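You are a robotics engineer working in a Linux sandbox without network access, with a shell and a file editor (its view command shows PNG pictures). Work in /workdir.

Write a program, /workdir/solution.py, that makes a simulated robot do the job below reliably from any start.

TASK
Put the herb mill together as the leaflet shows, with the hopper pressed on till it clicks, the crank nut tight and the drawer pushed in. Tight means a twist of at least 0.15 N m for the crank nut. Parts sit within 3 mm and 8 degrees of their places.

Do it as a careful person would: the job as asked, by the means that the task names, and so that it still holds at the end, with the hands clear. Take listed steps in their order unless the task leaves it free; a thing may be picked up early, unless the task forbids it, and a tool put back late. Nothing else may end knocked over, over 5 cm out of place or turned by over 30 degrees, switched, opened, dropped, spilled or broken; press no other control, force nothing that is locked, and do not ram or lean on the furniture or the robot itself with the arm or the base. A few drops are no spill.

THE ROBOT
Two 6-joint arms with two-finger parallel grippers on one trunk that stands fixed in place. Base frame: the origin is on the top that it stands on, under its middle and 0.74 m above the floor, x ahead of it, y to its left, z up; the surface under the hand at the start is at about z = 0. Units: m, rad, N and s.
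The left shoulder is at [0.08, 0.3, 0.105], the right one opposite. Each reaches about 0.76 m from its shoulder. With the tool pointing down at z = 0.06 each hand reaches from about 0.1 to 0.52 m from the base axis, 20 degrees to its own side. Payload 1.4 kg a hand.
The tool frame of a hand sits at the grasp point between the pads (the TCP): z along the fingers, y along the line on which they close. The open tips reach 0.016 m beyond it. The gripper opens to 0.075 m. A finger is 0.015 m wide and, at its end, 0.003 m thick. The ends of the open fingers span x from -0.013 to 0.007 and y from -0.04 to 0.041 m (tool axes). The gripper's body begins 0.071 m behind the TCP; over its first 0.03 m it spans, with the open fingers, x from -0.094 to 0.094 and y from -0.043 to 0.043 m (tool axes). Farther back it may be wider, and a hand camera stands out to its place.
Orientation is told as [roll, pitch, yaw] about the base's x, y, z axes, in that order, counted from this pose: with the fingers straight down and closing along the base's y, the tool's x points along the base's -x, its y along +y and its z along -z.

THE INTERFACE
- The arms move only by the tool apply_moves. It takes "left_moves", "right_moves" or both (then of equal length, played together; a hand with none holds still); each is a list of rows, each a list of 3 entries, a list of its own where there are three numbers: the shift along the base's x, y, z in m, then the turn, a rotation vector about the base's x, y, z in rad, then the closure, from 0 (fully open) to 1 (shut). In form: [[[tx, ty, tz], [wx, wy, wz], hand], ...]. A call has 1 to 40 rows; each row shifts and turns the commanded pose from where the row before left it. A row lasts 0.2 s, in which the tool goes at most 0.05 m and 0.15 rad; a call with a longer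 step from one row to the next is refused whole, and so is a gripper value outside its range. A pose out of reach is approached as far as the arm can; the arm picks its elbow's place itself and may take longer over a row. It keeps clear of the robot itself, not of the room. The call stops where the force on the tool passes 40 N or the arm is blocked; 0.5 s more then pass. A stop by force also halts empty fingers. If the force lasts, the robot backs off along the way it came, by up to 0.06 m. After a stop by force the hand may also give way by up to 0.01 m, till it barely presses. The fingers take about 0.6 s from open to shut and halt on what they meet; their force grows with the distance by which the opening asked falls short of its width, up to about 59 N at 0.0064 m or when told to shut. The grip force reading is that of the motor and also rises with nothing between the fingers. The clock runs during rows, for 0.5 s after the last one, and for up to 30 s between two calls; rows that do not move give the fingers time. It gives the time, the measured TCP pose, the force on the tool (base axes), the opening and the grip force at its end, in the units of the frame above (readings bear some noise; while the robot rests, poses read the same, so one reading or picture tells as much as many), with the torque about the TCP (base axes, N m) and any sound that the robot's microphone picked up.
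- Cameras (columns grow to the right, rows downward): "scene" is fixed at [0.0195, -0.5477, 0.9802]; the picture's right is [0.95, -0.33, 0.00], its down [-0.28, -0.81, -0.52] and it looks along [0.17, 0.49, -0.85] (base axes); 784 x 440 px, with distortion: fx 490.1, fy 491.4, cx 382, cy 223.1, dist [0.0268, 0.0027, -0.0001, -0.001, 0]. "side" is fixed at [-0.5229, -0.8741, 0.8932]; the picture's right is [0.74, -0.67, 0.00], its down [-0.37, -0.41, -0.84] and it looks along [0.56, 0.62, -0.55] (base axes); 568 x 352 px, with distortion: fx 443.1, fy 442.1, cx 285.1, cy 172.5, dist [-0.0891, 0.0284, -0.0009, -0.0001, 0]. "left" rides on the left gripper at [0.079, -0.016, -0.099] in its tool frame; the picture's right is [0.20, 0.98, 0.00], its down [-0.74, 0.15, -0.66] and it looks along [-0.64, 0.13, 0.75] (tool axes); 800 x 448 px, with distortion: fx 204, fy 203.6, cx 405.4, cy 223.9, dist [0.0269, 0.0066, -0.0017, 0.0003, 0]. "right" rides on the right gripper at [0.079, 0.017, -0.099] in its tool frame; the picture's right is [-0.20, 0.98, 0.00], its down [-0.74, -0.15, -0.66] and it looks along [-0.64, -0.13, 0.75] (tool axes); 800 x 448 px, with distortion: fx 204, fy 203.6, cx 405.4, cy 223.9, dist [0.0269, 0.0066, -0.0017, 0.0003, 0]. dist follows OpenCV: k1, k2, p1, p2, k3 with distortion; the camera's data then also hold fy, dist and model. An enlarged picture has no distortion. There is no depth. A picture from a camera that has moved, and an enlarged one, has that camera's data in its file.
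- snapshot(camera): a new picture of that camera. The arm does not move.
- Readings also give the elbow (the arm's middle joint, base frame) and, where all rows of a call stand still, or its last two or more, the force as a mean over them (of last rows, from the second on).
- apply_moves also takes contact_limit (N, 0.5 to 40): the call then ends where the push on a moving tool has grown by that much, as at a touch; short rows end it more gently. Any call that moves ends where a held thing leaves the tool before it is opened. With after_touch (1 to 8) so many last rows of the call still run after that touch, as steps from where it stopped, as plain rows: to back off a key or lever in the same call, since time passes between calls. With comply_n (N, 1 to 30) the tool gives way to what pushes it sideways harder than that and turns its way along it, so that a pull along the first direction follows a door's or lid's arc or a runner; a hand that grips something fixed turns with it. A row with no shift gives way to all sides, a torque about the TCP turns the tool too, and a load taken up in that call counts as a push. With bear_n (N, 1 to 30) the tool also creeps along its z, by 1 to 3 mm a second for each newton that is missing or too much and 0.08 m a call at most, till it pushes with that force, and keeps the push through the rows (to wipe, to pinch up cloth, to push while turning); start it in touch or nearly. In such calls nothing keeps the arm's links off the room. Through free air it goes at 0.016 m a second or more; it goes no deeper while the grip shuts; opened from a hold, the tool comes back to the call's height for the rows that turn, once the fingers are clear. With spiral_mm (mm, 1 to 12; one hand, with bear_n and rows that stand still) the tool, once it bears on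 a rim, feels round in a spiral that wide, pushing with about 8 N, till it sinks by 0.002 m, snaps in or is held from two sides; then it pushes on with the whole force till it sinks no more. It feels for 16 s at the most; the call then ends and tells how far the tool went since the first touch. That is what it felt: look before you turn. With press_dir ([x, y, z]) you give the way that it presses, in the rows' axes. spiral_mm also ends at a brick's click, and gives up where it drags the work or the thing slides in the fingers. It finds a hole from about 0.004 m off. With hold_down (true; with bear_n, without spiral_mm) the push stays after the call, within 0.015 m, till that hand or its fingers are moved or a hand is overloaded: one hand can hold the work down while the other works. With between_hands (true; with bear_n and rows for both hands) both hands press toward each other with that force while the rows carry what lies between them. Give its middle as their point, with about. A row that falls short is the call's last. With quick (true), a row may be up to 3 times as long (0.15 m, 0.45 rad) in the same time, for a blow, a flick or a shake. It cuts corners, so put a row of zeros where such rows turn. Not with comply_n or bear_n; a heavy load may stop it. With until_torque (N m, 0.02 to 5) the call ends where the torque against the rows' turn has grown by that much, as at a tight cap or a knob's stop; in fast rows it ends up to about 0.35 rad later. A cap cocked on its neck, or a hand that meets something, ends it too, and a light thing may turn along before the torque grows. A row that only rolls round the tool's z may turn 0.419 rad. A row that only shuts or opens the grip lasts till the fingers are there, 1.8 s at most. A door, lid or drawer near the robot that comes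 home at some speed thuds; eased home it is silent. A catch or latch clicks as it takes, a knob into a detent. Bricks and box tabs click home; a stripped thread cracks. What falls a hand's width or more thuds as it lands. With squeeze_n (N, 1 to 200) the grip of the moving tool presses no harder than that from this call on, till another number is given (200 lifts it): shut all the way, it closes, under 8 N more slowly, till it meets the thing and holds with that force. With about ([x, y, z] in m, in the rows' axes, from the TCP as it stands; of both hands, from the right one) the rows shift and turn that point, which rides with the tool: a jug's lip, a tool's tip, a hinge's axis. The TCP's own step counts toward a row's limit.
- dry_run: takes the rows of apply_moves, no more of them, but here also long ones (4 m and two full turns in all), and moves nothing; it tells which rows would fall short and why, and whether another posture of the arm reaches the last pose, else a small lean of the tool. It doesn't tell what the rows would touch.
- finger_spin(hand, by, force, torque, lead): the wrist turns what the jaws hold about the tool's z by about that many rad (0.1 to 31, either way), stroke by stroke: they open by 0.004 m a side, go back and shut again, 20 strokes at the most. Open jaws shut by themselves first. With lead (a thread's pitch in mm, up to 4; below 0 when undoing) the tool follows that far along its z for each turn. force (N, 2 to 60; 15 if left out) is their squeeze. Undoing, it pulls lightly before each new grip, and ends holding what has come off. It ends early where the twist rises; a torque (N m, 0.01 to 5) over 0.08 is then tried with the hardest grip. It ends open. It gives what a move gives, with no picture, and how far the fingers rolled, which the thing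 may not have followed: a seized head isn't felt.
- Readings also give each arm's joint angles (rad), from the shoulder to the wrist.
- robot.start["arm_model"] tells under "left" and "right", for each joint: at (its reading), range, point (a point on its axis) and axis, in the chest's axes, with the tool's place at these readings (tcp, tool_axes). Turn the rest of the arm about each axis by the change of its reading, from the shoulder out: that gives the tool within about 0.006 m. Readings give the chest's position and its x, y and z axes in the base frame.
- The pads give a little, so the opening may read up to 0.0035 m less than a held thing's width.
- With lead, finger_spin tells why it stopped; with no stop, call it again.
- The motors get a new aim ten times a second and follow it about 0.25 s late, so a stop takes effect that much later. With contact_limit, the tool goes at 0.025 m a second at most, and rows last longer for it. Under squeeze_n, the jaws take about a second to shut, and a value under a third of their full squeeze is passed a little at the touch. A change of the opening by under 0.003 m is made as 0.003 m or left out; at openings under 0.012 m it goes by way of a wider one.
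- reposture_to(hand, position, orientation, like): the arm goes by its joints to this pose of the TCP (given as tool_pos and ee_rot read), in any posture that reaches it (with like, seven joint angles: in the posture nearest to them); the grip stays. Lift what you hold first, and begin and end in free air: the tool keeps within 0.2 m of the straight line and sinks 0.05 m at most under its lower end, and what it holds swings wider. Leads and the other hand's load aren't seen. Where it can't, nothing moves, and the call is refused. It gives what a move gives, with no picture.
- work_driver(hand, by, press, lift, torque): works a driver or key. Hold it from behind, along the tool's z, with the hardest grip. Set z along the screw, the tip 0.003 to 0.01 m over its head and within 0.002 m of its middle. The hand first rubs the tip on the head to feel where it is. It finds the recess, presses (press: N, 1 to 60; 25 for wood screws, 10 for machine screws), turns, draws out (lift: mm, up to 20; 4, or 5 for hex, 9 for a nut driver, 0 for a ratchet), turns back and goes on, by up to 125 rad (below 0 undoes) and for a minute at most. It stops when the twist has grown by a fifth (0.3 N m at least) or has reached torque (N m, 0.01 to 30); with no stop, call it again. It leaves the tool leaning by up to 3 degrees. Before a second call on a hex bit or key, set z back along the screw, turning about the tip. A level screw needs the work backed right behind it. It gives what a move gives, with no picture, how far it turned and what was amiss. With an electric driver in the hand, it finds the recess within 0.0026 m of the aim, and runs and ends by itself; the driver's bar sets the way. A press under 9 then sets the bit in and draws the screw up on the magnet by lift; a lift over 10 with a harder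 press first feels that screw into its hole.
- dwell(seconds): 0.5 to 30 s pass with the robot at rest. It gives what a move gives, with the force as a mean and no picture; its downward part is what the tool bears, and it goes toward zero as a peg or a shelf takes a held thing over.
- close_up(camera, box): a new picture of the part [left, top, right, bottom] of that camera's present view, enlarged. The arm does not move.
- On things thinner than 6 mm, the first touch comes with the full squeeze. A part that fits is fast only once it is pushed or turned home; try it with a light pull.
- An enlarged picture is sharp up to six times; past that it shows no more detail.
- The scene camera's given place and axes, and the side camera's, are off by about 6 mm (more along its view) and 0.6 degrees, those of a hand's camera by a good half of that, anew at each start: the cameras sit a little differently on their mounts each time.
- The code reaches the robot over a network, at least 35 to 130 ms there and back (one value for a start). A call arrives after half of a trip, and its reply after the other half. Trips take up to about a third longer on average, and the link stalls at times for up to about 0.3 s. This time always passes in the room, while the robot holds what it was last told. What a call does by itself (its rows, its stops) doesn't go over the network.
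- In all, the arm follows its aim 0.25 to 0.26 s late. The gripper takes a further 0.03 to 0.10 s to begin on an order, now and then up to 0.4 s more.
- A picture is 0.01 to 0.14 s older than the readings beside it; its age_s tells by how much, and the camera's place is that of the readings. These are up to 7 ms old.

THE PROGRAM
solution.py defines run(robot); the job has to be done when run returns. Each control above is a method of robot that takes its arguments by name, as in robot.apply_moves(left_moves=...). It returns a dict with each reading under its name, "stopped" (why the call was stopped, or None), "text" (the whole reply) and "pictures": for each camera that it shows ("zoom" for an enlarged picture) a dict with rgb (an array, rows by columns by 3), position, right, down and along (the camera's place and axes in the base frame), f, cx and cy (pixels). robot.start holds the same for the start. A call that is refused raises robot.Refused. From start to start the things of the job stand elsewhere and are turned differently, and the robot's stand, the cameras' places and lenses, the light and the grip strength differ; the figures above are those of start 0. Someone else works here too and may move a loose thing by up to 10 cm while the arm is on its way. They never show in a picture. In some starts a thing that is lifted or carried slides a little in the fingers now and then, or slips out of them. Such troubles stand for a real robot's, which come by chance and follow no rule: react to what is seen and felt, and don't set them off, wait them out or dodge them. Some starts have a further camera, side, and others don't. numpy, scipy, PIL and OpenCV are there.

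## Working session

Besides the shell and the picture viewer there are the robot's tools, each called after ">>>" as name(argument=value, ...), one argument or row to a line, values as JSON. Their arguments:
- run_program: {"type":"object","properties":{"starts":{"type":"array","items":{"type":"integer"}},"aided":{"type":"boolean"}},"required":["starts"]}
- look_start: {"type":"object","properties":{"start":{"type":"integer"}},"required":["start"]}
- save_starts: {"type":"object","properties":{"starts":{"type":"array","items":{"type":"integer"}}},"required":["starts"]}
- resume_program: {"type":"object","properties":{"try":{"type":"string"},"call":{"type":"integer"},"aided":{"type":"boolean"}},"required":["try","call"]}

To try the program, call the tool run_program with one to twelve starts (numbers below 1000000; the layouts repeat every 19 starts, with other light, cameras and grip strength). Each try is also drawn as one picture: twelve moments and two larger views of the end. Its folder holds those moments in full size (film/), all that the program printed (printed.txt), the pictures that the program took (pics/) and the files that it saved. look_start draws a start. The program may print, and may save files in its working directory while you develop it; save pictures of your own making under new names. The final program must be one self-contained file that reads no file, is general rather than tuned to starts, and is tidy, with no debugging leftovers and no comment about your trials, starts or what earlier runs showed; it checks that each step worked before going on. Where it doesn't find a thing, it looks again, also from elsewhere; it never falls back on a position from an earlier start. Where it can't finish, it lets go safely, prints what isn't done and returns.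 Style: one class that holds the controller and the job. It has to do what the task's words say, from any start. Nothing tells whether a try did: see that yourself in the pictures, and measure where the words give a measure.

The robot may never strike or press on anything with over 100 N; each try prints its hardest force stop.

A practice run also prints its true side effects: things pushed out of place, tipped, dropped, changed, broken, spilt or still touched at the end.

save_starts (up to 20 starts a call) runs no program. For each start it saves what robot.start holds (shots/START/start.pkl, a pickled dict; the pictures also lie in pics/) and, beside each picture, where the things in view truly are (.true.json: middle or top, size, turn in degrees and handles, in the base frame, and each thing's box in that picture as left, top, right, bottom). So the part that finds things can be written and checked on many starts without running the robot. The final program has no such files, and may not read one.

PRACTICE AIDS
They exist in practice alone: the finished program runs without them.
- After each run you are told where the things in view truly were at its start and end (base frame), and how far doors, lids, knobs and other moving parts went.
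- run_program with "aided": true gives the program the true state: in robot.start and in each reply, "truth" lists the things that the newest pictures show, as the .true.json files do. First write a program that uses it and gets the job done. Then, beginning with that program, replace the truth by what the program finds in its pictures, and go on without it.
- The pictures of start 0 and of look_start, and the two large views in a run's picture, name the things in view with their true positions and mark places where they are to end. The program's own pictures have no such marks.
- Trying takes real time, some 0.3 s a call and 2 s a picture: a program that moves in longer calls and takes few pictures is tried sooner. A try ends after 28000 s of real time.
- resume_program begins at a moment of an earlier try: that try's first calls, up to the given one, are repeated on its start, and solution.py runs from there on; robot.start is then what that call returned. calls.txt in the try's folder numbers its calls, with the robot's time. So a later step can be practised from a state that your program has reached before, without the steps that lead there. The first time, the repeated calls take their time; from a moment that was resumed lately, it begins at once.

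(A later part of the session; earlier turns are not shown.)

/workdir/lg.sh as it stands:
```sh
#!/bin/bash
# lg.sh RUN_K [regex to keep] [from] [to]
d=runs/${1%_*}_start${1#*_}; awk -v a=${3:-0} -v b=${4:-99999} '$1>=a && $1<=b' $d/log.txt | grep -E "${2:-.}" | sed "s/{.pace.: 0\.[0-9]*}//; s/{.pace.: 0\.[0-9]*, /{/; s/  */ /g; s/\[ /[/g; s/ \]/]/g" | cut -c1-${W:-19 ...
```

```bash
cd /workdir; W=330 ./lg.sh 051_121 '.' 160 185 | cut -c1-330 | head -80
```

```text
 161 336.0 drive right by [54.3 89.9 -87.5] to [324.2 -203.3 77.6] err [-0. 0.7 -0.6 3. 0.2 -1.6] dq [0.5 0.4 2. -2.9 -3.2 1.9] F [-2.5 -2.6 -0.8] Mz 0.05 
 162 336.0 IDENT ['hopper'] [239.5 -241.2 8.] -> hopper ? hopper-1:148/0.57 hopper+0:10/0.24 hopper+1:-17/0.17 hopper-1:57/0.35
 162 336.0 PLAN hopper skew 0 err ? ('right', 'tilt 61', (array([112.6, -69.7, 32.7]), 'z0.2')) 3s
 163 340.8 fingers right 21.4 -> 21.1 N 0.0
 164 344.9 drive right by [-118.2 1.8 13.7] to [205. -200.1 91.6] err [-1.1 0.5 -0.8 14.2 7.3 0.1] dq [0.1 -11.7 3.3 -5.9 -9.7 -1.9] F [1.2 -0.1 3.] Mz 0.0 
 165 344.9 match right hopper score 0.63 sur 7 n 134 d [0.9 1.1 -1.7 -13.3 -1.9 3.6] sd [1.5 2. 1.6 10. 8. 6.9] px/mm 4.3
 166 346.5 drive right by [21.5 -5. -12.6] to [226.1 -204.6 79.] err [-1.1 1. 1. -0. -3.5 1.] dq [13. 7.8 -6.4 17. 4.9 22.6] F [-2.6 3.6 1.1] Mz 0.0 
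 167 346.5 match right hopper score 0.61 sur 1 n 132 d [-0.8 -0.1 -0.2 -5.3 -3.3 1.] sd [0.8 1.5 1.1 7.8 5.4 6.8] px/mm 4.5
 168 347.9 drive right by [11.3 -4.4 -7.6] to [237.1 -207.5 72.5] err [0.2 -0.5 -0.2 -4.2 -4. -0.] dq [1.8 1.4 2.6 -1.5 5.7 0.3] F [-2.7 2.5 0.8] Mz -0.04 
 169 347.9 match right hopper score 0.56 sur 2 n 133 d [0.2 0. 0.3 -2.3 -7.1 -0.] sd [0.7 1.2 1. 6.5 4.8 6.6] px/mm 4.5
 170 349.0 drive right by [2.1 -0.5 -0.6] to [239.5 -208.1 71.2] err [-0.8 -0.5 -0.7 -5. 0.6 0.1] dq [5.4 4.5 0.5 7.1 3.1 8.6] F [-2.7 2.6 2.] Mz -0.03 
 171 350.2 fingers right 0.0 -> 4.4 N 53.1
 172 352.2 drive right by [-0. 0. 30.] to [239.1 -208.4 101.3] err [-3. -2.7 -4. -13.9 24. 3.6] dq [-3.2 0.4 4.4 15. -17.1 -3.5] F [-0.4 0.1 -3.6] Mz -0.01 
 173 352.2 match right hopper score 0.57 sur 2 n 130 d [-4.6 0.7 0.3 -17.1 22.6 -5.5] sd [4.1 1.5 4.2 46.5 83.4 39.9] px/mm 4.0
 173 352.2 HELD hopper True gap 4.4 ?
 176 375.2 drive right by [-109.4 112.1 -30.8] to [127.4 -98.8 66.1] err [-2.6 -2.1 -6. -24.4 2.8 16.] dq [13. 12. 10.9 -4.4 -12.9 -3.4] F [1.1 0.1 -4.] Mz -0.01 
 177 375.2 match right hopper score 0.57 sur 0 n 129 d [-0.1 -0.4 0.2 -1. 2.3 5.2] sd [3.6 2.1 4.2 56.9 73.7 30.3] px/mm 4.0
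 177 375.2 HELD hopper True gap 4.4 ?
 178 376.7 drive right by [2.1 2.4 -18.6] to [127.4 -98.5 42.] err [-4.2 -1.5 13.7 -41.2 5. 22.1] dq [13.4 -42.5 -55.9 126.4 -22.2 -10.8] F [-11.8 -8.2 33.2] Mz -0.79 {'free': False}
 179 378.1 REPLY ["stopped in row 4 (right hand): the force on the tool passed its limit at 47 N (the readings are from after the stop) (hand on the robot's body); the commanded pose is now the measured one"]
 179 378.1 drive right by [4.2 1.5 -22.7] to [127.4 -98.5 33.] err [-5.9 0.8 22.9 -49.8 6.2 35.2] dq [12.1 -73.2 -86.1 182.5 -27.5 -29.3] F [1.3 0.8 3.2] Mz -0.15 {'free': False}
 180 380.1 fingers right 12.4 -> 12.2 N 0.4
 181 381.0 RESET right False
 182 383.0 drive right by [-22.8 -11.8 30.7] to [98.3 -109.2 86.8] err [2. 1.9 0.7 18.4 4.1 -9.2] dq [-14.2 -7.5 4. -17.1 7.5 -5.1] F [1.8 0.4 -2.3] Mz 0.03 
 183 386.2 drive right by [-14.4 -12.6 14.2] to [85.9 -119.9 101.7] err [1.8 2.2 1. 11.3 1. -18.2] dq [-9. 0.2 -1.5 -10.5 1.8 9.2] F [-0.7 -0.4 -2.5] Mz -0.01 
 184 386.2 match right hopper score 0.42 sur 25 n 243 d [7.3 -11.1 3.7 -5.5 -58.8 481.8] sd [8.6 8.8 4.3 80.4 80.2 100.3] px/mm 2.9
 184 386.2 match right hopper score 0.75 sur 27 n 240 d [8.1 -14. 4.7 -28.9 -32.2 521.7] sd [9.1 9.3 5.3 84.2 84. 103.3] px/mm 2.9
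 185 394.6 drive right by [114.7 201.8 9.5] to [202.7 83.7 111.7] err [1.6 -1.6 -3.2 -6.1 -2.7 5.7] dq [-2.8 2.4 8.2 -5.2 4.6 -9.1] F [-2.5 -6.2 -3.3] Mz 0.01 
```

```bash
cd /workdir; cat src/e_parts* src/f_state* src/g_motion*
```

```text
# ---------------------------------------------------------------- the parts

TALLEST_PART, MILL_HEIGHT = .125, .175
RESTS = np.array([[swing, shoulder, elbow, 1.3, 0, 0] for swing in (0, .5, -.5, 1, 1.4, -1)
                  for shoulder, elbow in ((-.55, 1.75), (-.35, 1.15))])
ARMS_APART, SAG_RATE = .08, .3
LEAST_MERIT, FAIR_MERIT, GOOD_MERIT, LEAST_SUPPORT = .25, .3, .36, 20
ROUND = 24
GOOD_RATING, FAIR_RATING, POOR_RATING, EMPTY_GAP = .5, .1, .002, .0004
CLEAR_HEIGHT, PATIENCE, BASE_RELIEF = .19, 6, 12
PAD, OPENING, LIFT, HOVER, ASTRAY = .009, .018, .03, .012, .008
APPROACH = shift(0, 0, -.04)
UPRIGHT, UPSIDE_DOWN, LYING = np.eye(4), turn(Y, PI), turn(Y, PI / 2)


def grips(centres, headings, tilts):
    """Tool poses in a part's frame that have the pads on a centre, by heading and by tilt about the closing line."""
    which, angle, tilt = every(range(len(centres)), np.radians(headings), np.radians(tilts))
    return shift(np.array(centres)[which]) @ turn(Z, angle) @ turn(Y, -tilt) @ FINGERS_DOWN @ shift(0, 0, -PAD)


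def part(shape, folds, rests, holds, widths, seat, gates=(), way=UP, release=-.003, slack=.004, leeway=0.,
         spares=()):
    """A part: how many headings round its axis are alike, the ways it can lie, its grips and their widths,
    its seat in the base's frame, and the way out of there.

    Each gate is a narrow on the way in: how far from the seat, the part that forms it, and the play it leaves.
    The part is let go at release from its seat and should then be within slack of it. On the bench it may be
    set down aslant by its leeway. Spare grips only serve to turn it over.
    """
    corners = shape.faces.reshape(-1, 3)
    middle = (corners.min(0) + corners.max(0)) / 2
    return Record(shape=shape, hull=outposts(shape, 20), middle=middle, size=norm(corners - middle, axis=1).max(),
                  folds=folds, likes=turn(Z, np.arange(folds) * 2 * PI / folds),
                  rests=[grounded(shape, rest @ shift(-middle)) for rest in rests],
                  grips=np.array([*holds, *spares]), firm=np.arange(len(holds) + len(spares)) < len(holds),
                  widths=np.array(widths), width=np.max(widths),
                  seat=shift(seat), gates=gates, way=np.array(way), release=release, slack=slack, leeway=leeway)


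def grounded(shape, pose):
    return shift(0, 0, -moved(pose, shape.faces.reshape(-1, 3))[:, Z].min()) @ pose


TILTS, ALL_TILTS = np.arange(-45, 61, 7.5), np.arange(-180, 180, 7.5)
PARTS = {
    "base": part(base_shape(), 1, [UPRIGHT], grips([(0, 0, .0665)], range(0, 360, 15), TILTS), .062, (0, 0, 0)),
    "ring": part(ring_shape(), 2, [UPRIGHT, UPSIDE_DOWN, turn(X, PI / 2)],
                 grips([(0, 0, .021)], range(0, 180, 15), ALL_TILTS), .047, (0, 0, .058), [(.0115, "base", .0008)],
                 leeway=.26),
    "spindle": part(spindle_shape(), ROUND, [UPRIGHT, turn(Y, 1.693)],
                    grips([(0, 0, .072), (0, 0, .055)], [0], ALL_TILTS) @ shift(-.002 * UP), .0116, (0, 0, .0492),
                    [(.033, "base", .004), (.021, "base", .002), (.005, "base", .001)]),
    "hopper": part(hopper_shape(), ROUND, [UPRIGHT, UPSIDE_DOWN, turn(Y, 1.35)],
                   grips([(0, .0433, .056)], [0, 180], ALL_TILTS), .0034, (0, 0, .058),
                   [(.104, "spindle", .008), (.066, "spindle", .003), (.041, "spindle", .002), (.0115, "base", .001)],
                   spares=grips([(0, .0325, .004)], [0], np.arange(120, 241, 7.5))),
    "bush": part(bush_shape(), ROUND, [UPRIGHT, UPSIDE_DOWN, LYING],
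                 grips([(0, 0, z) for z in (.017, .013, .011)], [0], ALL_TILTS), .023, (0, 0, .097),
                 [(.065, "spindle", .0015), (.051, "spindle", .001), (.0397, "spindle", .001), (.0077, "hopper", .001)],
                 leeway=.26),
    "lid": part(lid_shape(), ROUND, [UPRIGHT, UPSIDE_DOWN], grips([(0, 0, .021)], [0], TILTS), .025, (0, 0, .1125),
                [(.0497, "spindle", .002), (.0302, "spindle", .0012), (.0187, "spindle", .0008)]),
    "crank": part(crank_shape(), 1, turn(Z, PI / 2) @ turn(X, np.array([0, PI / 2, -PI / 2])),
                  grips([(0, 0, .011)], [0, 180], TILTS), .022, (0, 0, .1367),
                  [(.0255, "spindle", .0008), (.0115, "spindle", .0006)],
                  leeway=.26, spares=grips([(.0755, 0, .023)], [90, 270], ALL_TILTS) @ shift(-.003 * UP)),
    "nut": part(nut_shape(), ROUND, [UPRIGHT, UPSIDE_DOWN, LYING],
                grips([(0, 0, z) for z in (.012, .007, .003)], [0], ALL_TILTS), .0259, (0, 0, .1487),
                [(.0135, "spindle", .0006)], release=.001, slack=.0095, leeway=.26),
    "drawer": part(drawer_shape(), 1, [UPRIGHT],
                   np.vstack([grips([(x, -.0348, .031) for x in (-.015, .015)], [0, 180], TILTS),
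                              grips([(x, y, .024) for x in (-.0332, .0332) for y in (-.016, -.003, .03)], [90, 270], TILTS)]),
                   (.004, .008),
                   (0, -.0192, .013), [(.0873, "base", .001)], (0, -1, 0), release=.05, slack=.06),
}
DRAWER_PUSHES = (grips([(0, -.061, .018)], range(0, 360, 15), range(-30, 46, 15))[:, None] @ shift(PAD * UP)
                 @ turn(X, np.radians([-30, -15, 0, 15, 30])) @ shift(-PAD * UP)).reshape(-1, 4, 4)
# Where the fingertips press the hopper home, and how far apart.
PRESSES = {name: (grips([(0, 0, height)], [0], TILTS[TILTS > 0]) @ shift(-.006, 0, PAD - .014), gap)
           for name, height, gap in (("hopper", .0497, .019), ("lid", .013, .044))}
PRESS_FORCES = (30, 36, 42)
NUT_GRIPS = grips([(0, 0, .0125)], [0], TILTS[TILTS >= 0])
KNOB_GRIPS = grips([(.0755, 0, .025)], range(120, 241, 20), TILTS[TILTS > 0]) @ shift(.003 * UP)
KNOB_WIDTH, CRANK_PLAY = .0215, .12
KNOB_TRACK = lathe([(.064, -.006), (.087, -.006), (.087, .034), (.064, .034), (.064, -.006)], ANY, 1)
STROKE_STEP, PITCH, HANDS_APART = PI / 24, .001, .03
TIGHT_TWIST, LIGHT_SQUEEZE, FULL_SQUEEZE = .25, 8, 200
RIM_HEIGHT, LEANS = .06, (.0016, .0018, .002, .0025)
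SEARCH_ORDER = ("base", "drawer", "hopper", "lid", "crank", "ring", "nut", "bush", "spindle")
SHORT_ANGLES = np.radians([0] + [sign * angle for angle in range(15, 181, 15) for sign in (1, -1)])
SKEWS = (0, .3, -.3, .55, -.55)
# What tells a part's heading: its key, the body that may hide the key, and the turns to try.
KEYS = {"base": (plate_shape(.002), block([-.05, -.05, .012], [.05, .05, .058], ANY), turn(Z, np.arange(4) * PI / 2)),
        "ring": (lugs_shape(), lathe([(0, 0), (.0232, 0), (.0232, .024), (0, .024)], ANY, 1), turn(Z, np.arange(-39, 40) * .04)),
        "spindle": (shank_shape(.0005), lathe([(.003, .0987), (.003, .113)], ANY, 1), turn(Z, np.arange(-26, 27) * .03))}
LOOKALIKES = {"hopper": ["lid"], "lid": ["hopper"], "nut": ["bush"], "bush": ["nut"]}


def first_guesses(part):
    """Poses over the origin to match a part from, each with the doubt in its heading."""
    for rest in part.rests:
        folds = part.folds if abs(rest[Z, Z]) > .99 else 1
        if folds == ROUND:
            yield rest, .001
        else:
            yield from ((turn(Z, angle) @ rest, .2) for angle in np.arange(0, 2 * PI / folds - .01, PI / 6))

# ---------------------------------------------------------------- the builder

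class Setback(Exception):
    """A step went wrong in a way that another try may mend."""


class MillBuilder:
    """Keeps track of the arms and the things, moves the arms, and builds the mill."""

    def __init__(self, robot):
        self.robot, self.rng = robot, np.random.default_rng(0)
        self.postures = looking_postures(self.rng)
        self.things, self.doubt = {}, np.zeros((0, 0))
        self.lenses, self.arms_apart = {}, ARMS_APART
        self.fitted, self.clicked, self.tight = ["base"], False, False
        for side in SIDES:
            self.put(side + " foot", FEET[side], spread(.005, .004, .003, .008, .012, .001))
            hand = self.put(side, np.eye(4), spread(*np.repeat([.03, DRIFT, .02, .0015], 6)))
            hand.parent, hand.flaws = side + " foot", np.r_[np.zeros(18), BACKLASH].reshape(4, 6)
            hand.reading = self.joints_read(side, robot.start)
            hand.aim, hand.sense, hand.closure = hand.reading, np.zeros(6), 0.
            hand.droop, hand.lag, hand.adrift = np.zeros(6), LAG, True
        self.read(robot.start)
        for eye in (*SIDES, "scene"):
            picture = robot.start["pictures"][eye]
            if eye in SIDES:
                lens = balanced(picture, moved(self.pose(eye), surface_points(self.things[eye].shape, 400)[0]), FINGER_COLOUR)
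            else:
                lens = balanced(picture, BARE_TABLE, TABLE_COLOUR)
            self.lenses[eye] = lens
            shift_error, turn_error, parent = (.003, .007, eye) if eye in SIDES else (.008, .012, None)
            lens.mount = self.put(eye + " camera", lens.pose, spread(*[shift_error] * 3, *[turn_error] * 3), parent).pose

    # ------------------------------------------------------------ the filter

    def put(self, name, pose, covariance, parent=None, shape=None):
        """Starts afresh on a thing at a pose in the room; from now on it rides with the parent."""
        if name not in self.things:
            size = len(self.doubt)
            self.things[name] = Record(at=slice(size, size + len(covariance)), twists=np.eye(6), shape=None)
            self.doubt = block_diag(self.doubt, covariance)
        thing, frame = self.things[name], self.pose(parent)
        thing.pose, thing.parent, thing.shape = inverse(frame) @ pose, parent, shape or thing.shape
        self.doubt[thing.at], self.doubt[:, thing.at] = 0, 0
        self.loosen(name, covariance)
        return thing

    def loosen(self, name, covariance):
        """Adds doubt, given in the room's axes, to a thing that may have shifted."""
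        thing = self.things[name]
        axes = np.kron(np.eye(len(covariance) // 3), self.pose(thing.parent)[:3, :3])
        self.doubt[thing.at, thing.at] += axes.T @ covariance @ axes

    def pose(self, name):
        return np.eye(4) if name is None else self.pose(self.things[name].parent) @ self.things[name].pose

    def slopes(self, name, point):
        """How the filter's state twists a thing about a point."""
        if name is None:
            return np.zeros((6, len(self.doubt)))
        thing = self.things[name]
        slopes = self.slopes(thing.parent, point)
        axes = np.kron(np.eye(2), self.pose(thing.parent)[:3, :3])
        slopes[:, thing.at] += lever(point - self.pose(name)[:3, 3]) @ axes @ thing.twists
        return slopes

    def against(self, name, other):
        """The slopes and the covariance of a thing's pose against another thing."""
        point = self.pose(name)[:3, 3]
        slopes = self.slopes(name, point) - self.slopes(other, point)
        return slopes, slopes @ self.doubt @ slopes.T + 1e-12 * np.eye(6)

    def absorb(self, name, camera, fit):
        """Takes a match into the filter."""
        gain = self.doubt @ self.against(name, camera)[0].T
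        change = gain @ np.linalg.solve(fit.covariance, twist_between(self.pose(name), fit.pose))
        self.doubt -= gain @ np.linalg.solve(np.eye(6) + fit.information @ fit.covariance, fit.information) @ gain.T
        self.doubt = (self.doubt + self.doubt.T) / 2
        for key, thing in self.things.items():
            if key in SIDES:
                thing.flaws = thing.flaws + change[thing.at].reshape(4, 6)
                self.refresh(thing)
            else:
                thing.pose = nudged(thing.pose, change[thing.at])

    @staticmethod
    def flaw_shares(joints, sense):
        """How much a joint's offset, drift, sag and backlash each add to its reading."""
        return np.array([np.ones(6), np.ones(6), overhang(joints), sense])

    def refresh(self, hand):
        shares = self.flaw_shares(hand.reading, hand.sense)
        hand.joints = hand.reading + (shares * hand.flaws).sum(0)
        frames = arm_frames(hand.joints)
        hand.pose, hand.twists = frames[-1], np.tile(joint_twists(frames), 4) * shares.ravel()

    @staticmethod
    def joints_read(side, reply):
        tool = pose_from(reply[side + "_tool_pos"], Rotation.from_euler("xyz", reply[side + "_ee_rot"]).as_matrix())
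        return arm_joints(inverse(FEET[side]) @ tool @ FINGERS_DOWN)

    def follow(self, side, reading):
        """Takes in an arm's joints. The farther it has moved, the more of their drift is new."""
        hand = self.things[side]
        kept = np.exp(-norm(reading - hand.reading) / .6)
        drift = slice(hand.at.start + 6, hand.at.start + 12)
        self.doubt[drift] *= kept
        self.doubt[:, drift] *= kept
        self.doubt[drift, drift] += (1 - kept ** 2) * DRIFT ** 2 * np.eye(6)
        hand.flaws[1] *= kept
        hand.reading = reading
        self.refresh(hand)

    def read(self, reply):
        """Takes in the arms' readings, and the sounds of the hopper's clip as it takes or lets go."""
        for sound in re.findall(r"\b(snap|pop)\b", reply.get("text", "")):
            self.clicked = sound == "snap"
        for side in SIDES:
            hand = self.things[side]
            hand.gap = max(0, reply[side + "_finger_gap"])
            hand.shape = joined(*finger_shapes(hand.gap))
            self.follow(side, self.joints_read(side, reply))

    def held_by(self, side):
        return next((name for name in PARTS if name in self.things and self.things[name].parent == side), None)

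    def known_things(self):
        return [name for name, thing in self.things.items() if thing.shape and name not in SIDES]

    # ------------------------------------------------------------ moving

    def joints_for(self, side, tools):
        return arm_joints(inverse(self.pose(side + " foot")) @ tools)

    def tools_at(self, side, joints):
        return self.pose(side + " foot") @ arm_frames(joints)[-1]

    def send(self, side, twists, **options):
        """Plays rows on one arm, up to a stop."""
        hand = self.things[side]
        rows = [[twist[:3].tolist(), twist[3:].tolist(), float(hand.closure)] for twist in twists]
        for first in range(0, len(rows), 40):
            for twist in twists[first:first + 40]:
                hand.aim = arm_joints(nudged(arm_frames(hand.aim)[-1], twist))
            reply = self.robot.apply_moves(**{side + "_moves": rows[first:first + 40]}, **options)
            self.read(reply)
            hand.adrift |= "out of reach" in reply["text"]
            if reply["stopped"]:
                hand.adrift = self.things[OTHER[side]].adrift = True
                break
        return reply

    def reset_aim(self, side):
        """After a stop the motors' aim is unknown. An absolute order sets it to where the arm stands."""
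        hand = self.things[side]
        hand.aim = np.clip(hand.reading + hand.droop, *JOINT_RANGE)
        pose = FEET[side] @ arm_frames(hand.aim)[-1] @ inverse(FINGERS_DOWN)
        with suppress(self.robot.Refused):
            angles = Rotation.from_matrix(pose[:3, :3]).as_euler("xyz")
            self.read(self.robot.reposture_to(hand=side, position=pose[:3, 3].tolist(), orientation=angles.tolist()))
            hand.adrift = False

    @staticmethod
    def lead(hand, joints):
        """How far the motors' aim has to lie past the joints, against friction and weight."""
        return hand.droop + hand.sense * (hand.lag + LOAD_LAG * overhang(joints))

    def drive(self, side, path, pace=.75, free=True, **options):
        """Takes an arm along a path of true joint values. Where it moves freely, it learns its lead."""
        hand = self.things[side]
        if hand.adrift:
            self.reset_aim(side)
        aim, here, twists = hand.aim, hand.joints, []
        for joints in path:
            moving = np.abs(joints - here) > .0015
            hand.sense = np.where(moving, np.sign(joints - here), hand.sense)
            wanted = joints - (self.flaw_shares(joints, hand.sense) * hand.flaws).sum(0)
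            following = np.where(moving, wanted + self.lead(hand, joints), aim)
            twists += list(rows_between(aim, following, pace))
            aim, here = following, np.where(moving, joints, here)
        driven = aim != hand.aim
        twists[-1:] = np.outer([.6, .3, .1, 0] if len(twists) > 3 else [1, 0], twists[-1])
        reply = self.send(side, twists, **options)
        if reply["stopped"] and free:
            raise Setback(f"the {side} arm was {reply['stopped']}")
        short = (hand.aim - hand.reading - self.lead(hand, hand.reading)) * driven
        if free and np.abs(short).max() > (.25 if hand.adrift else .07):
            hand.adrift = True
            raise Setback(f"the {side} arm doesn't get there")
        if free and not hand.adrift:
            hand.droop, hand.lag = hand.droop + .4 * short, hand.lag + .15 * short * hand.sense
        elif not hand.adrift:
            hand.droop = hand.droop + .3 * np.clip(short, -.01, .01)
        return reply

    def aim_at(self, side, *aims):
        """Takes the motors' aim through the given joints."""
        aims = [self.things[side].aim, *aims]
        return self.send(side, np.vstack([rows_between(a, b, .35) for a, b in zip(aims, aims[1:])] + [np.zeros((2, 6))]))

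    def line(self, side, goal, step=.01, **options):
        """Takes a hand straight to a pose."""
        start = self.pose(side)
        twist = twist_between(start, goal)
        count = int(max(norm(twist[:3]), .1 * norm(twist[3:])) / step) + 1
        path = self.joints_for(side, nudged(start, np.outer(np.arange(1, count + 1) / count, twist)))
        if joint_room(path).min() < 0:
            raise Setback(f"the {side} hand can't reach that far")
        return self.drive(side, path, **options)

    def settle(self, side, goal, within=.001):
        """Takes a hand straight to a pose near by, and mends what it falls short of it."""
        for _ in range(4):
            miss = twist_between(self.pose(side), goal)
            if norm(miss[:3]) + .03 * norm(miss[3:]) < within:
                break
            self.line(side, goal, pace=.4)

    def rise(self, side, height):
        """Lifts a hand straight up, leaning it outward where the arm needs that."""
        tool, path = self.pose(side), []
        while tool[Z, 3] < height:
            out = unit((tool[:3, 3] - FEET[side][:3, 3]) * [1, 1, 0])
            choices = nudged(shift(.01 * UP) @ tool, np.outer(np.arange(0, .3, .02), np.r_[0, 0, 0, np.cross(out, UP)]))
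            joints = self.joints_for(side, choices)
            best = np.minimum(joint_room(joints), .08).argmax()
            if joint_room(joints[best]) < -.05:
                break
            tool = choices[best]
            path.append(joints[best])
        if path:
            self.drive(side, path[1::2] + path[-1:])

    def fingers(self, side, gap, squeeze=FULL_SQUEEZE):
        """Sets the gripper and returns its opening."""
        self.things[side].closure = np.clip(1 - gap / FULL_GAP, 0, 1)
        self.send(side, np.zeros((2, 6)), squeeze_n=squeeze)
        return self.things[side].gap

    def balls(self, side, joints, gap=None, load=None):
        """The centres and radii of balls that fill an arm and its load, and the room that each should have."""
        frames = [self.pose(side + " foot") @ frame for frame in arm_frames(joints)]
        local = hand_balls(self.things[side].gap if gap is None else gap)
        wishes = np.clip(.003 + .2 * (FINGER_TIP - local[:, Z]), 0, .02)
        if load is not None:
            local, wishes = np.vstack([local, np.c_[load, np.zeros(len(load))]]), np.r_[wishes, np.full(len(load), .008)]
        centres = [moved(frames[-1], local[:, :3])] + [moved(frames[joint], [centre]) for joint, *centre, _ in LINK_BALLS]
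        return (np.concatenate(centres, -2), np.r_[local[:, 3], [ball[-1] for ball in LINK_BALLS]],
                np.r_[wishes, np.full(len(LINK_BALLS), .025)])

    def load(self, side):
        """Points that span what a hand holds, in its frame."""
        name = self.held_by(side)
        return moved(self.things[name].pose, PARTS[name].hull) if name else None

    def obstacles(self, *ignored):
        return [(self.pose(name), self.things[name].shape) for name in self.known_things()
                if name not in ignored and self.things[name].parent not in SIDES] + [(np.eye(4), STAND)]

    def apart(self, side, joints, others):
        """For each of an arm's joints, its distance from the other arm at any of that one's."""
        centres, radii, _ = self.balls(side, joints, load=self.load(side))
        theirs, sizes, _ = self.balls(OTHER[side], np.array(others), load=self.load(OTHER[side]))
        mine, few = (np.flatnonzero((size > .015) | (np.arange(len(size)) % 5 == 0)) for size in (radii, sizes))
        between = cdist(centres[:, mine].reshape(-1, 3), theirs[:, few].reshape(-1, 3)) - np.tile(sizes[few], len(theirs))
        return (between.min(1).reshape(len(joints), -1) - radii[mine]).min(1)

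    def clearance(self, side, joints, obstacles, gap=None, load=None, margin=0., other=None):
        """The room round an arm at each of the joints, as a share of what it should have, up to 1.

        Other lists joints of the other arm to keep off. Till the parts are all found, any place may hold one.
        """
        centres, radii, wishes = self.balls(side, joints, gap, load)
        points, known = centres.reshape(-1, 3), self.known_things()
        if all(name in known for name in PARTS):
            room = points[:, Z] - ground_height(moved(inverse(self.pose("bench")), points))
        else:
            tallest = MILL_HEIGHT if "spindle" in self.fitted and "base" not in known else TALLEST_PART
            room = points[:, Z] - tallest * (norm(points[:, :2] - FEET[side][:2, 3], axis=1) > .12)
        for pose, shape in obstacles:
            local = moved(inverse(pose), points)
            near = np.einsum("ij,ij->i", local, local) < (np.abs(shape.faces).max() * 1.2 + .09) ** 2
            room[near] = np.minimum(room[near], distance_to(shape, local[near]))
        shares = ((room.reshape(centres.shape[:-1]) - radii) / np.maximum(wishes, margin)).min(-1)
        if other is not None:
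            shares = np.minimum(shares, 1 + (self.apart(side, joints, other) - self.arms_apart) / .03)
        return np.minimum(1, shares)

    def room_round(self, side, joints):
        """The clearance of an arm on its way, with its load, at each of the joints."""
        return self.clearance(side, joints, self.obstacles(), load=self.load(side), margin=.025,
                              other=[self.things[OTHER[side]].joints])

    def route(self, side, goal):
        """A clear path to the joints: straight if that will do, else where two trees of raised postures meet."""
        start, room = self.things[side].joints, partial(self.room_round, side)

        def clear(a, b):
            steps = np.linspace(a, b, int(norm(b - a) / .05) + 5)
            needed = np.minimum.reduce([np.minimum(.8, end - .1 + 2 * norm(steps - joints, axis=1))
                                        for end, joints in zip(ends, (start, goal))])
            return all((room(steps[first::4]) > needed[first::4]).all() for first in (2, 0, 1, 3))

        def shortened(path):
            for _ in range(25):
                ahead = np.r_[0, np.cumsum(norm(np.diff(path, axis=0), axis=1))]
                near, far = np.sort(np.clip(self.rng.uniform(-.2, 1.2, 2), 0, 1)) * ahead[-1]
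                a, b = (np.array([np.interp(at, ahead, joint) for joint in path.T]) for at in (near, far))
                if norm(b - a) < far - near - .05 and clear(a, b):
                    path = np.vstack([path[ahead < near], a, b, path[ahead > far]])
            return list(path[1:])

        ends, trees = room(np.array([start, goal])), ([[start]], [[goal]])
        if ends[1] < 0 or joint_room(goal) < 0:
            return None
        if clear(start, goal):
            return [goal]
        for k in range(150):
            mine, theirs = trees[k % 2], trees[1 - k % 2]
            branch = mine[int(self.rng.random() ** .5 * len(mine))]
            twists = (self.rng.normal(size=(16, 6)) * [1, 1, .7, 5, 5, 5] + [0, 0, .7, 0, 0, 0]) * self.rng.uniform(.01, .06)
            steps = arm_joints(nudged(arm_frames(branch[-1])[-1], twists))
            steps = steps[(joint_room(steps) > .06) & (room(steps) > min(.8, room(branch[-1][None])[0]))]
            if len(steps) and clear(branch[-1], step := steps[0]):
                mine.append(branch + [step])
                facing = min(theirs, key=lambda other: norm(other[-1] - step) + 3 * self.rng.random())
                if clear(step, facing[-1]):
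                    return shortened(np.array(mine[-1] + facing[::-1])[::-1 if k % 2 else 1])
        return None

    def lowered(self, side, path):
        """A path let down toward the bench as far as is clear, so that a load hasn't far to fall."""
        corners = np.vstack([self.things[side].joints, path])
        steps = np.vstack([np.linspace(a, b, int(norm(b - a) / .07) + 2)[1:] for a, b in zip(corners, corners[1:])])
        tools, sags, clear = self.tools_at(side, steps), np.zeros(len(steps)), np.arange(len(steps) - 1)
        while len(clear):
            joints = self.joints_for(side, shift(np.outer(sags[clear] + .005, -UP)) @ tools[clear])
            clear = clear[(self.room_round(side, joints) >= 1) & (joint_room(joints) > .1)]
            sags[clear] += .005
        ahead = np.cumsum(norm(np.diff(steps, axis=0, prepend=corners[:1]), axis=1))
        sags = np.minimum(SAG_RATE * ahead, (sags + SAG_RATE * np.abs(ahead[:, None] - ahead)).min(1))
        return self.joints_for(side, shift(np.outer(sags, -UP)) @ tools)

    def travel(self, side, goal):
        self.make_room(side, np.linspace(self.things[side].joints, goal, 8))
        path = self.route(side, goal)
        if path is None:
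            self.rise(side, self.pose(side)[Z, 3] + .04)
            path = self.route(side, goal)
        if path is None:
            raise Setback(f"the {side} arm finds no clear way")
        if self.held_by(side):
            self.drive(side, self.lowered(side, path), pace=.45)
        else:
            self.drive(side, path)

    def rest(self, side, other=None):
        """Draws an arm back over its own side of the bench, and off the given joints of the other arm."""
        choices = RESTS * [np.sign(FEET[side][Y, 3]), 1, 1, 1, 1, 1]
        room = self.clearance(side, choices, self.obstacles(), load=self.load(side), margin=.02, other=other)
        for goal in choices[room > max(.1, .9 * room.max())]:
            if norm(self.things[side].joints - goal) < .1:
                return
            if (path := self.route(side, goal)) is not None:
                self.drive(side, path)
                return

    def make_room(self, side, postures):
        """Has the other arm keep off these joints of an arm."""
        if self.apart(side, postures, [self.things[OTHER[side]].joints]).min() < self.arms_apart:
            self.rest(OTHER[side], postures)
```

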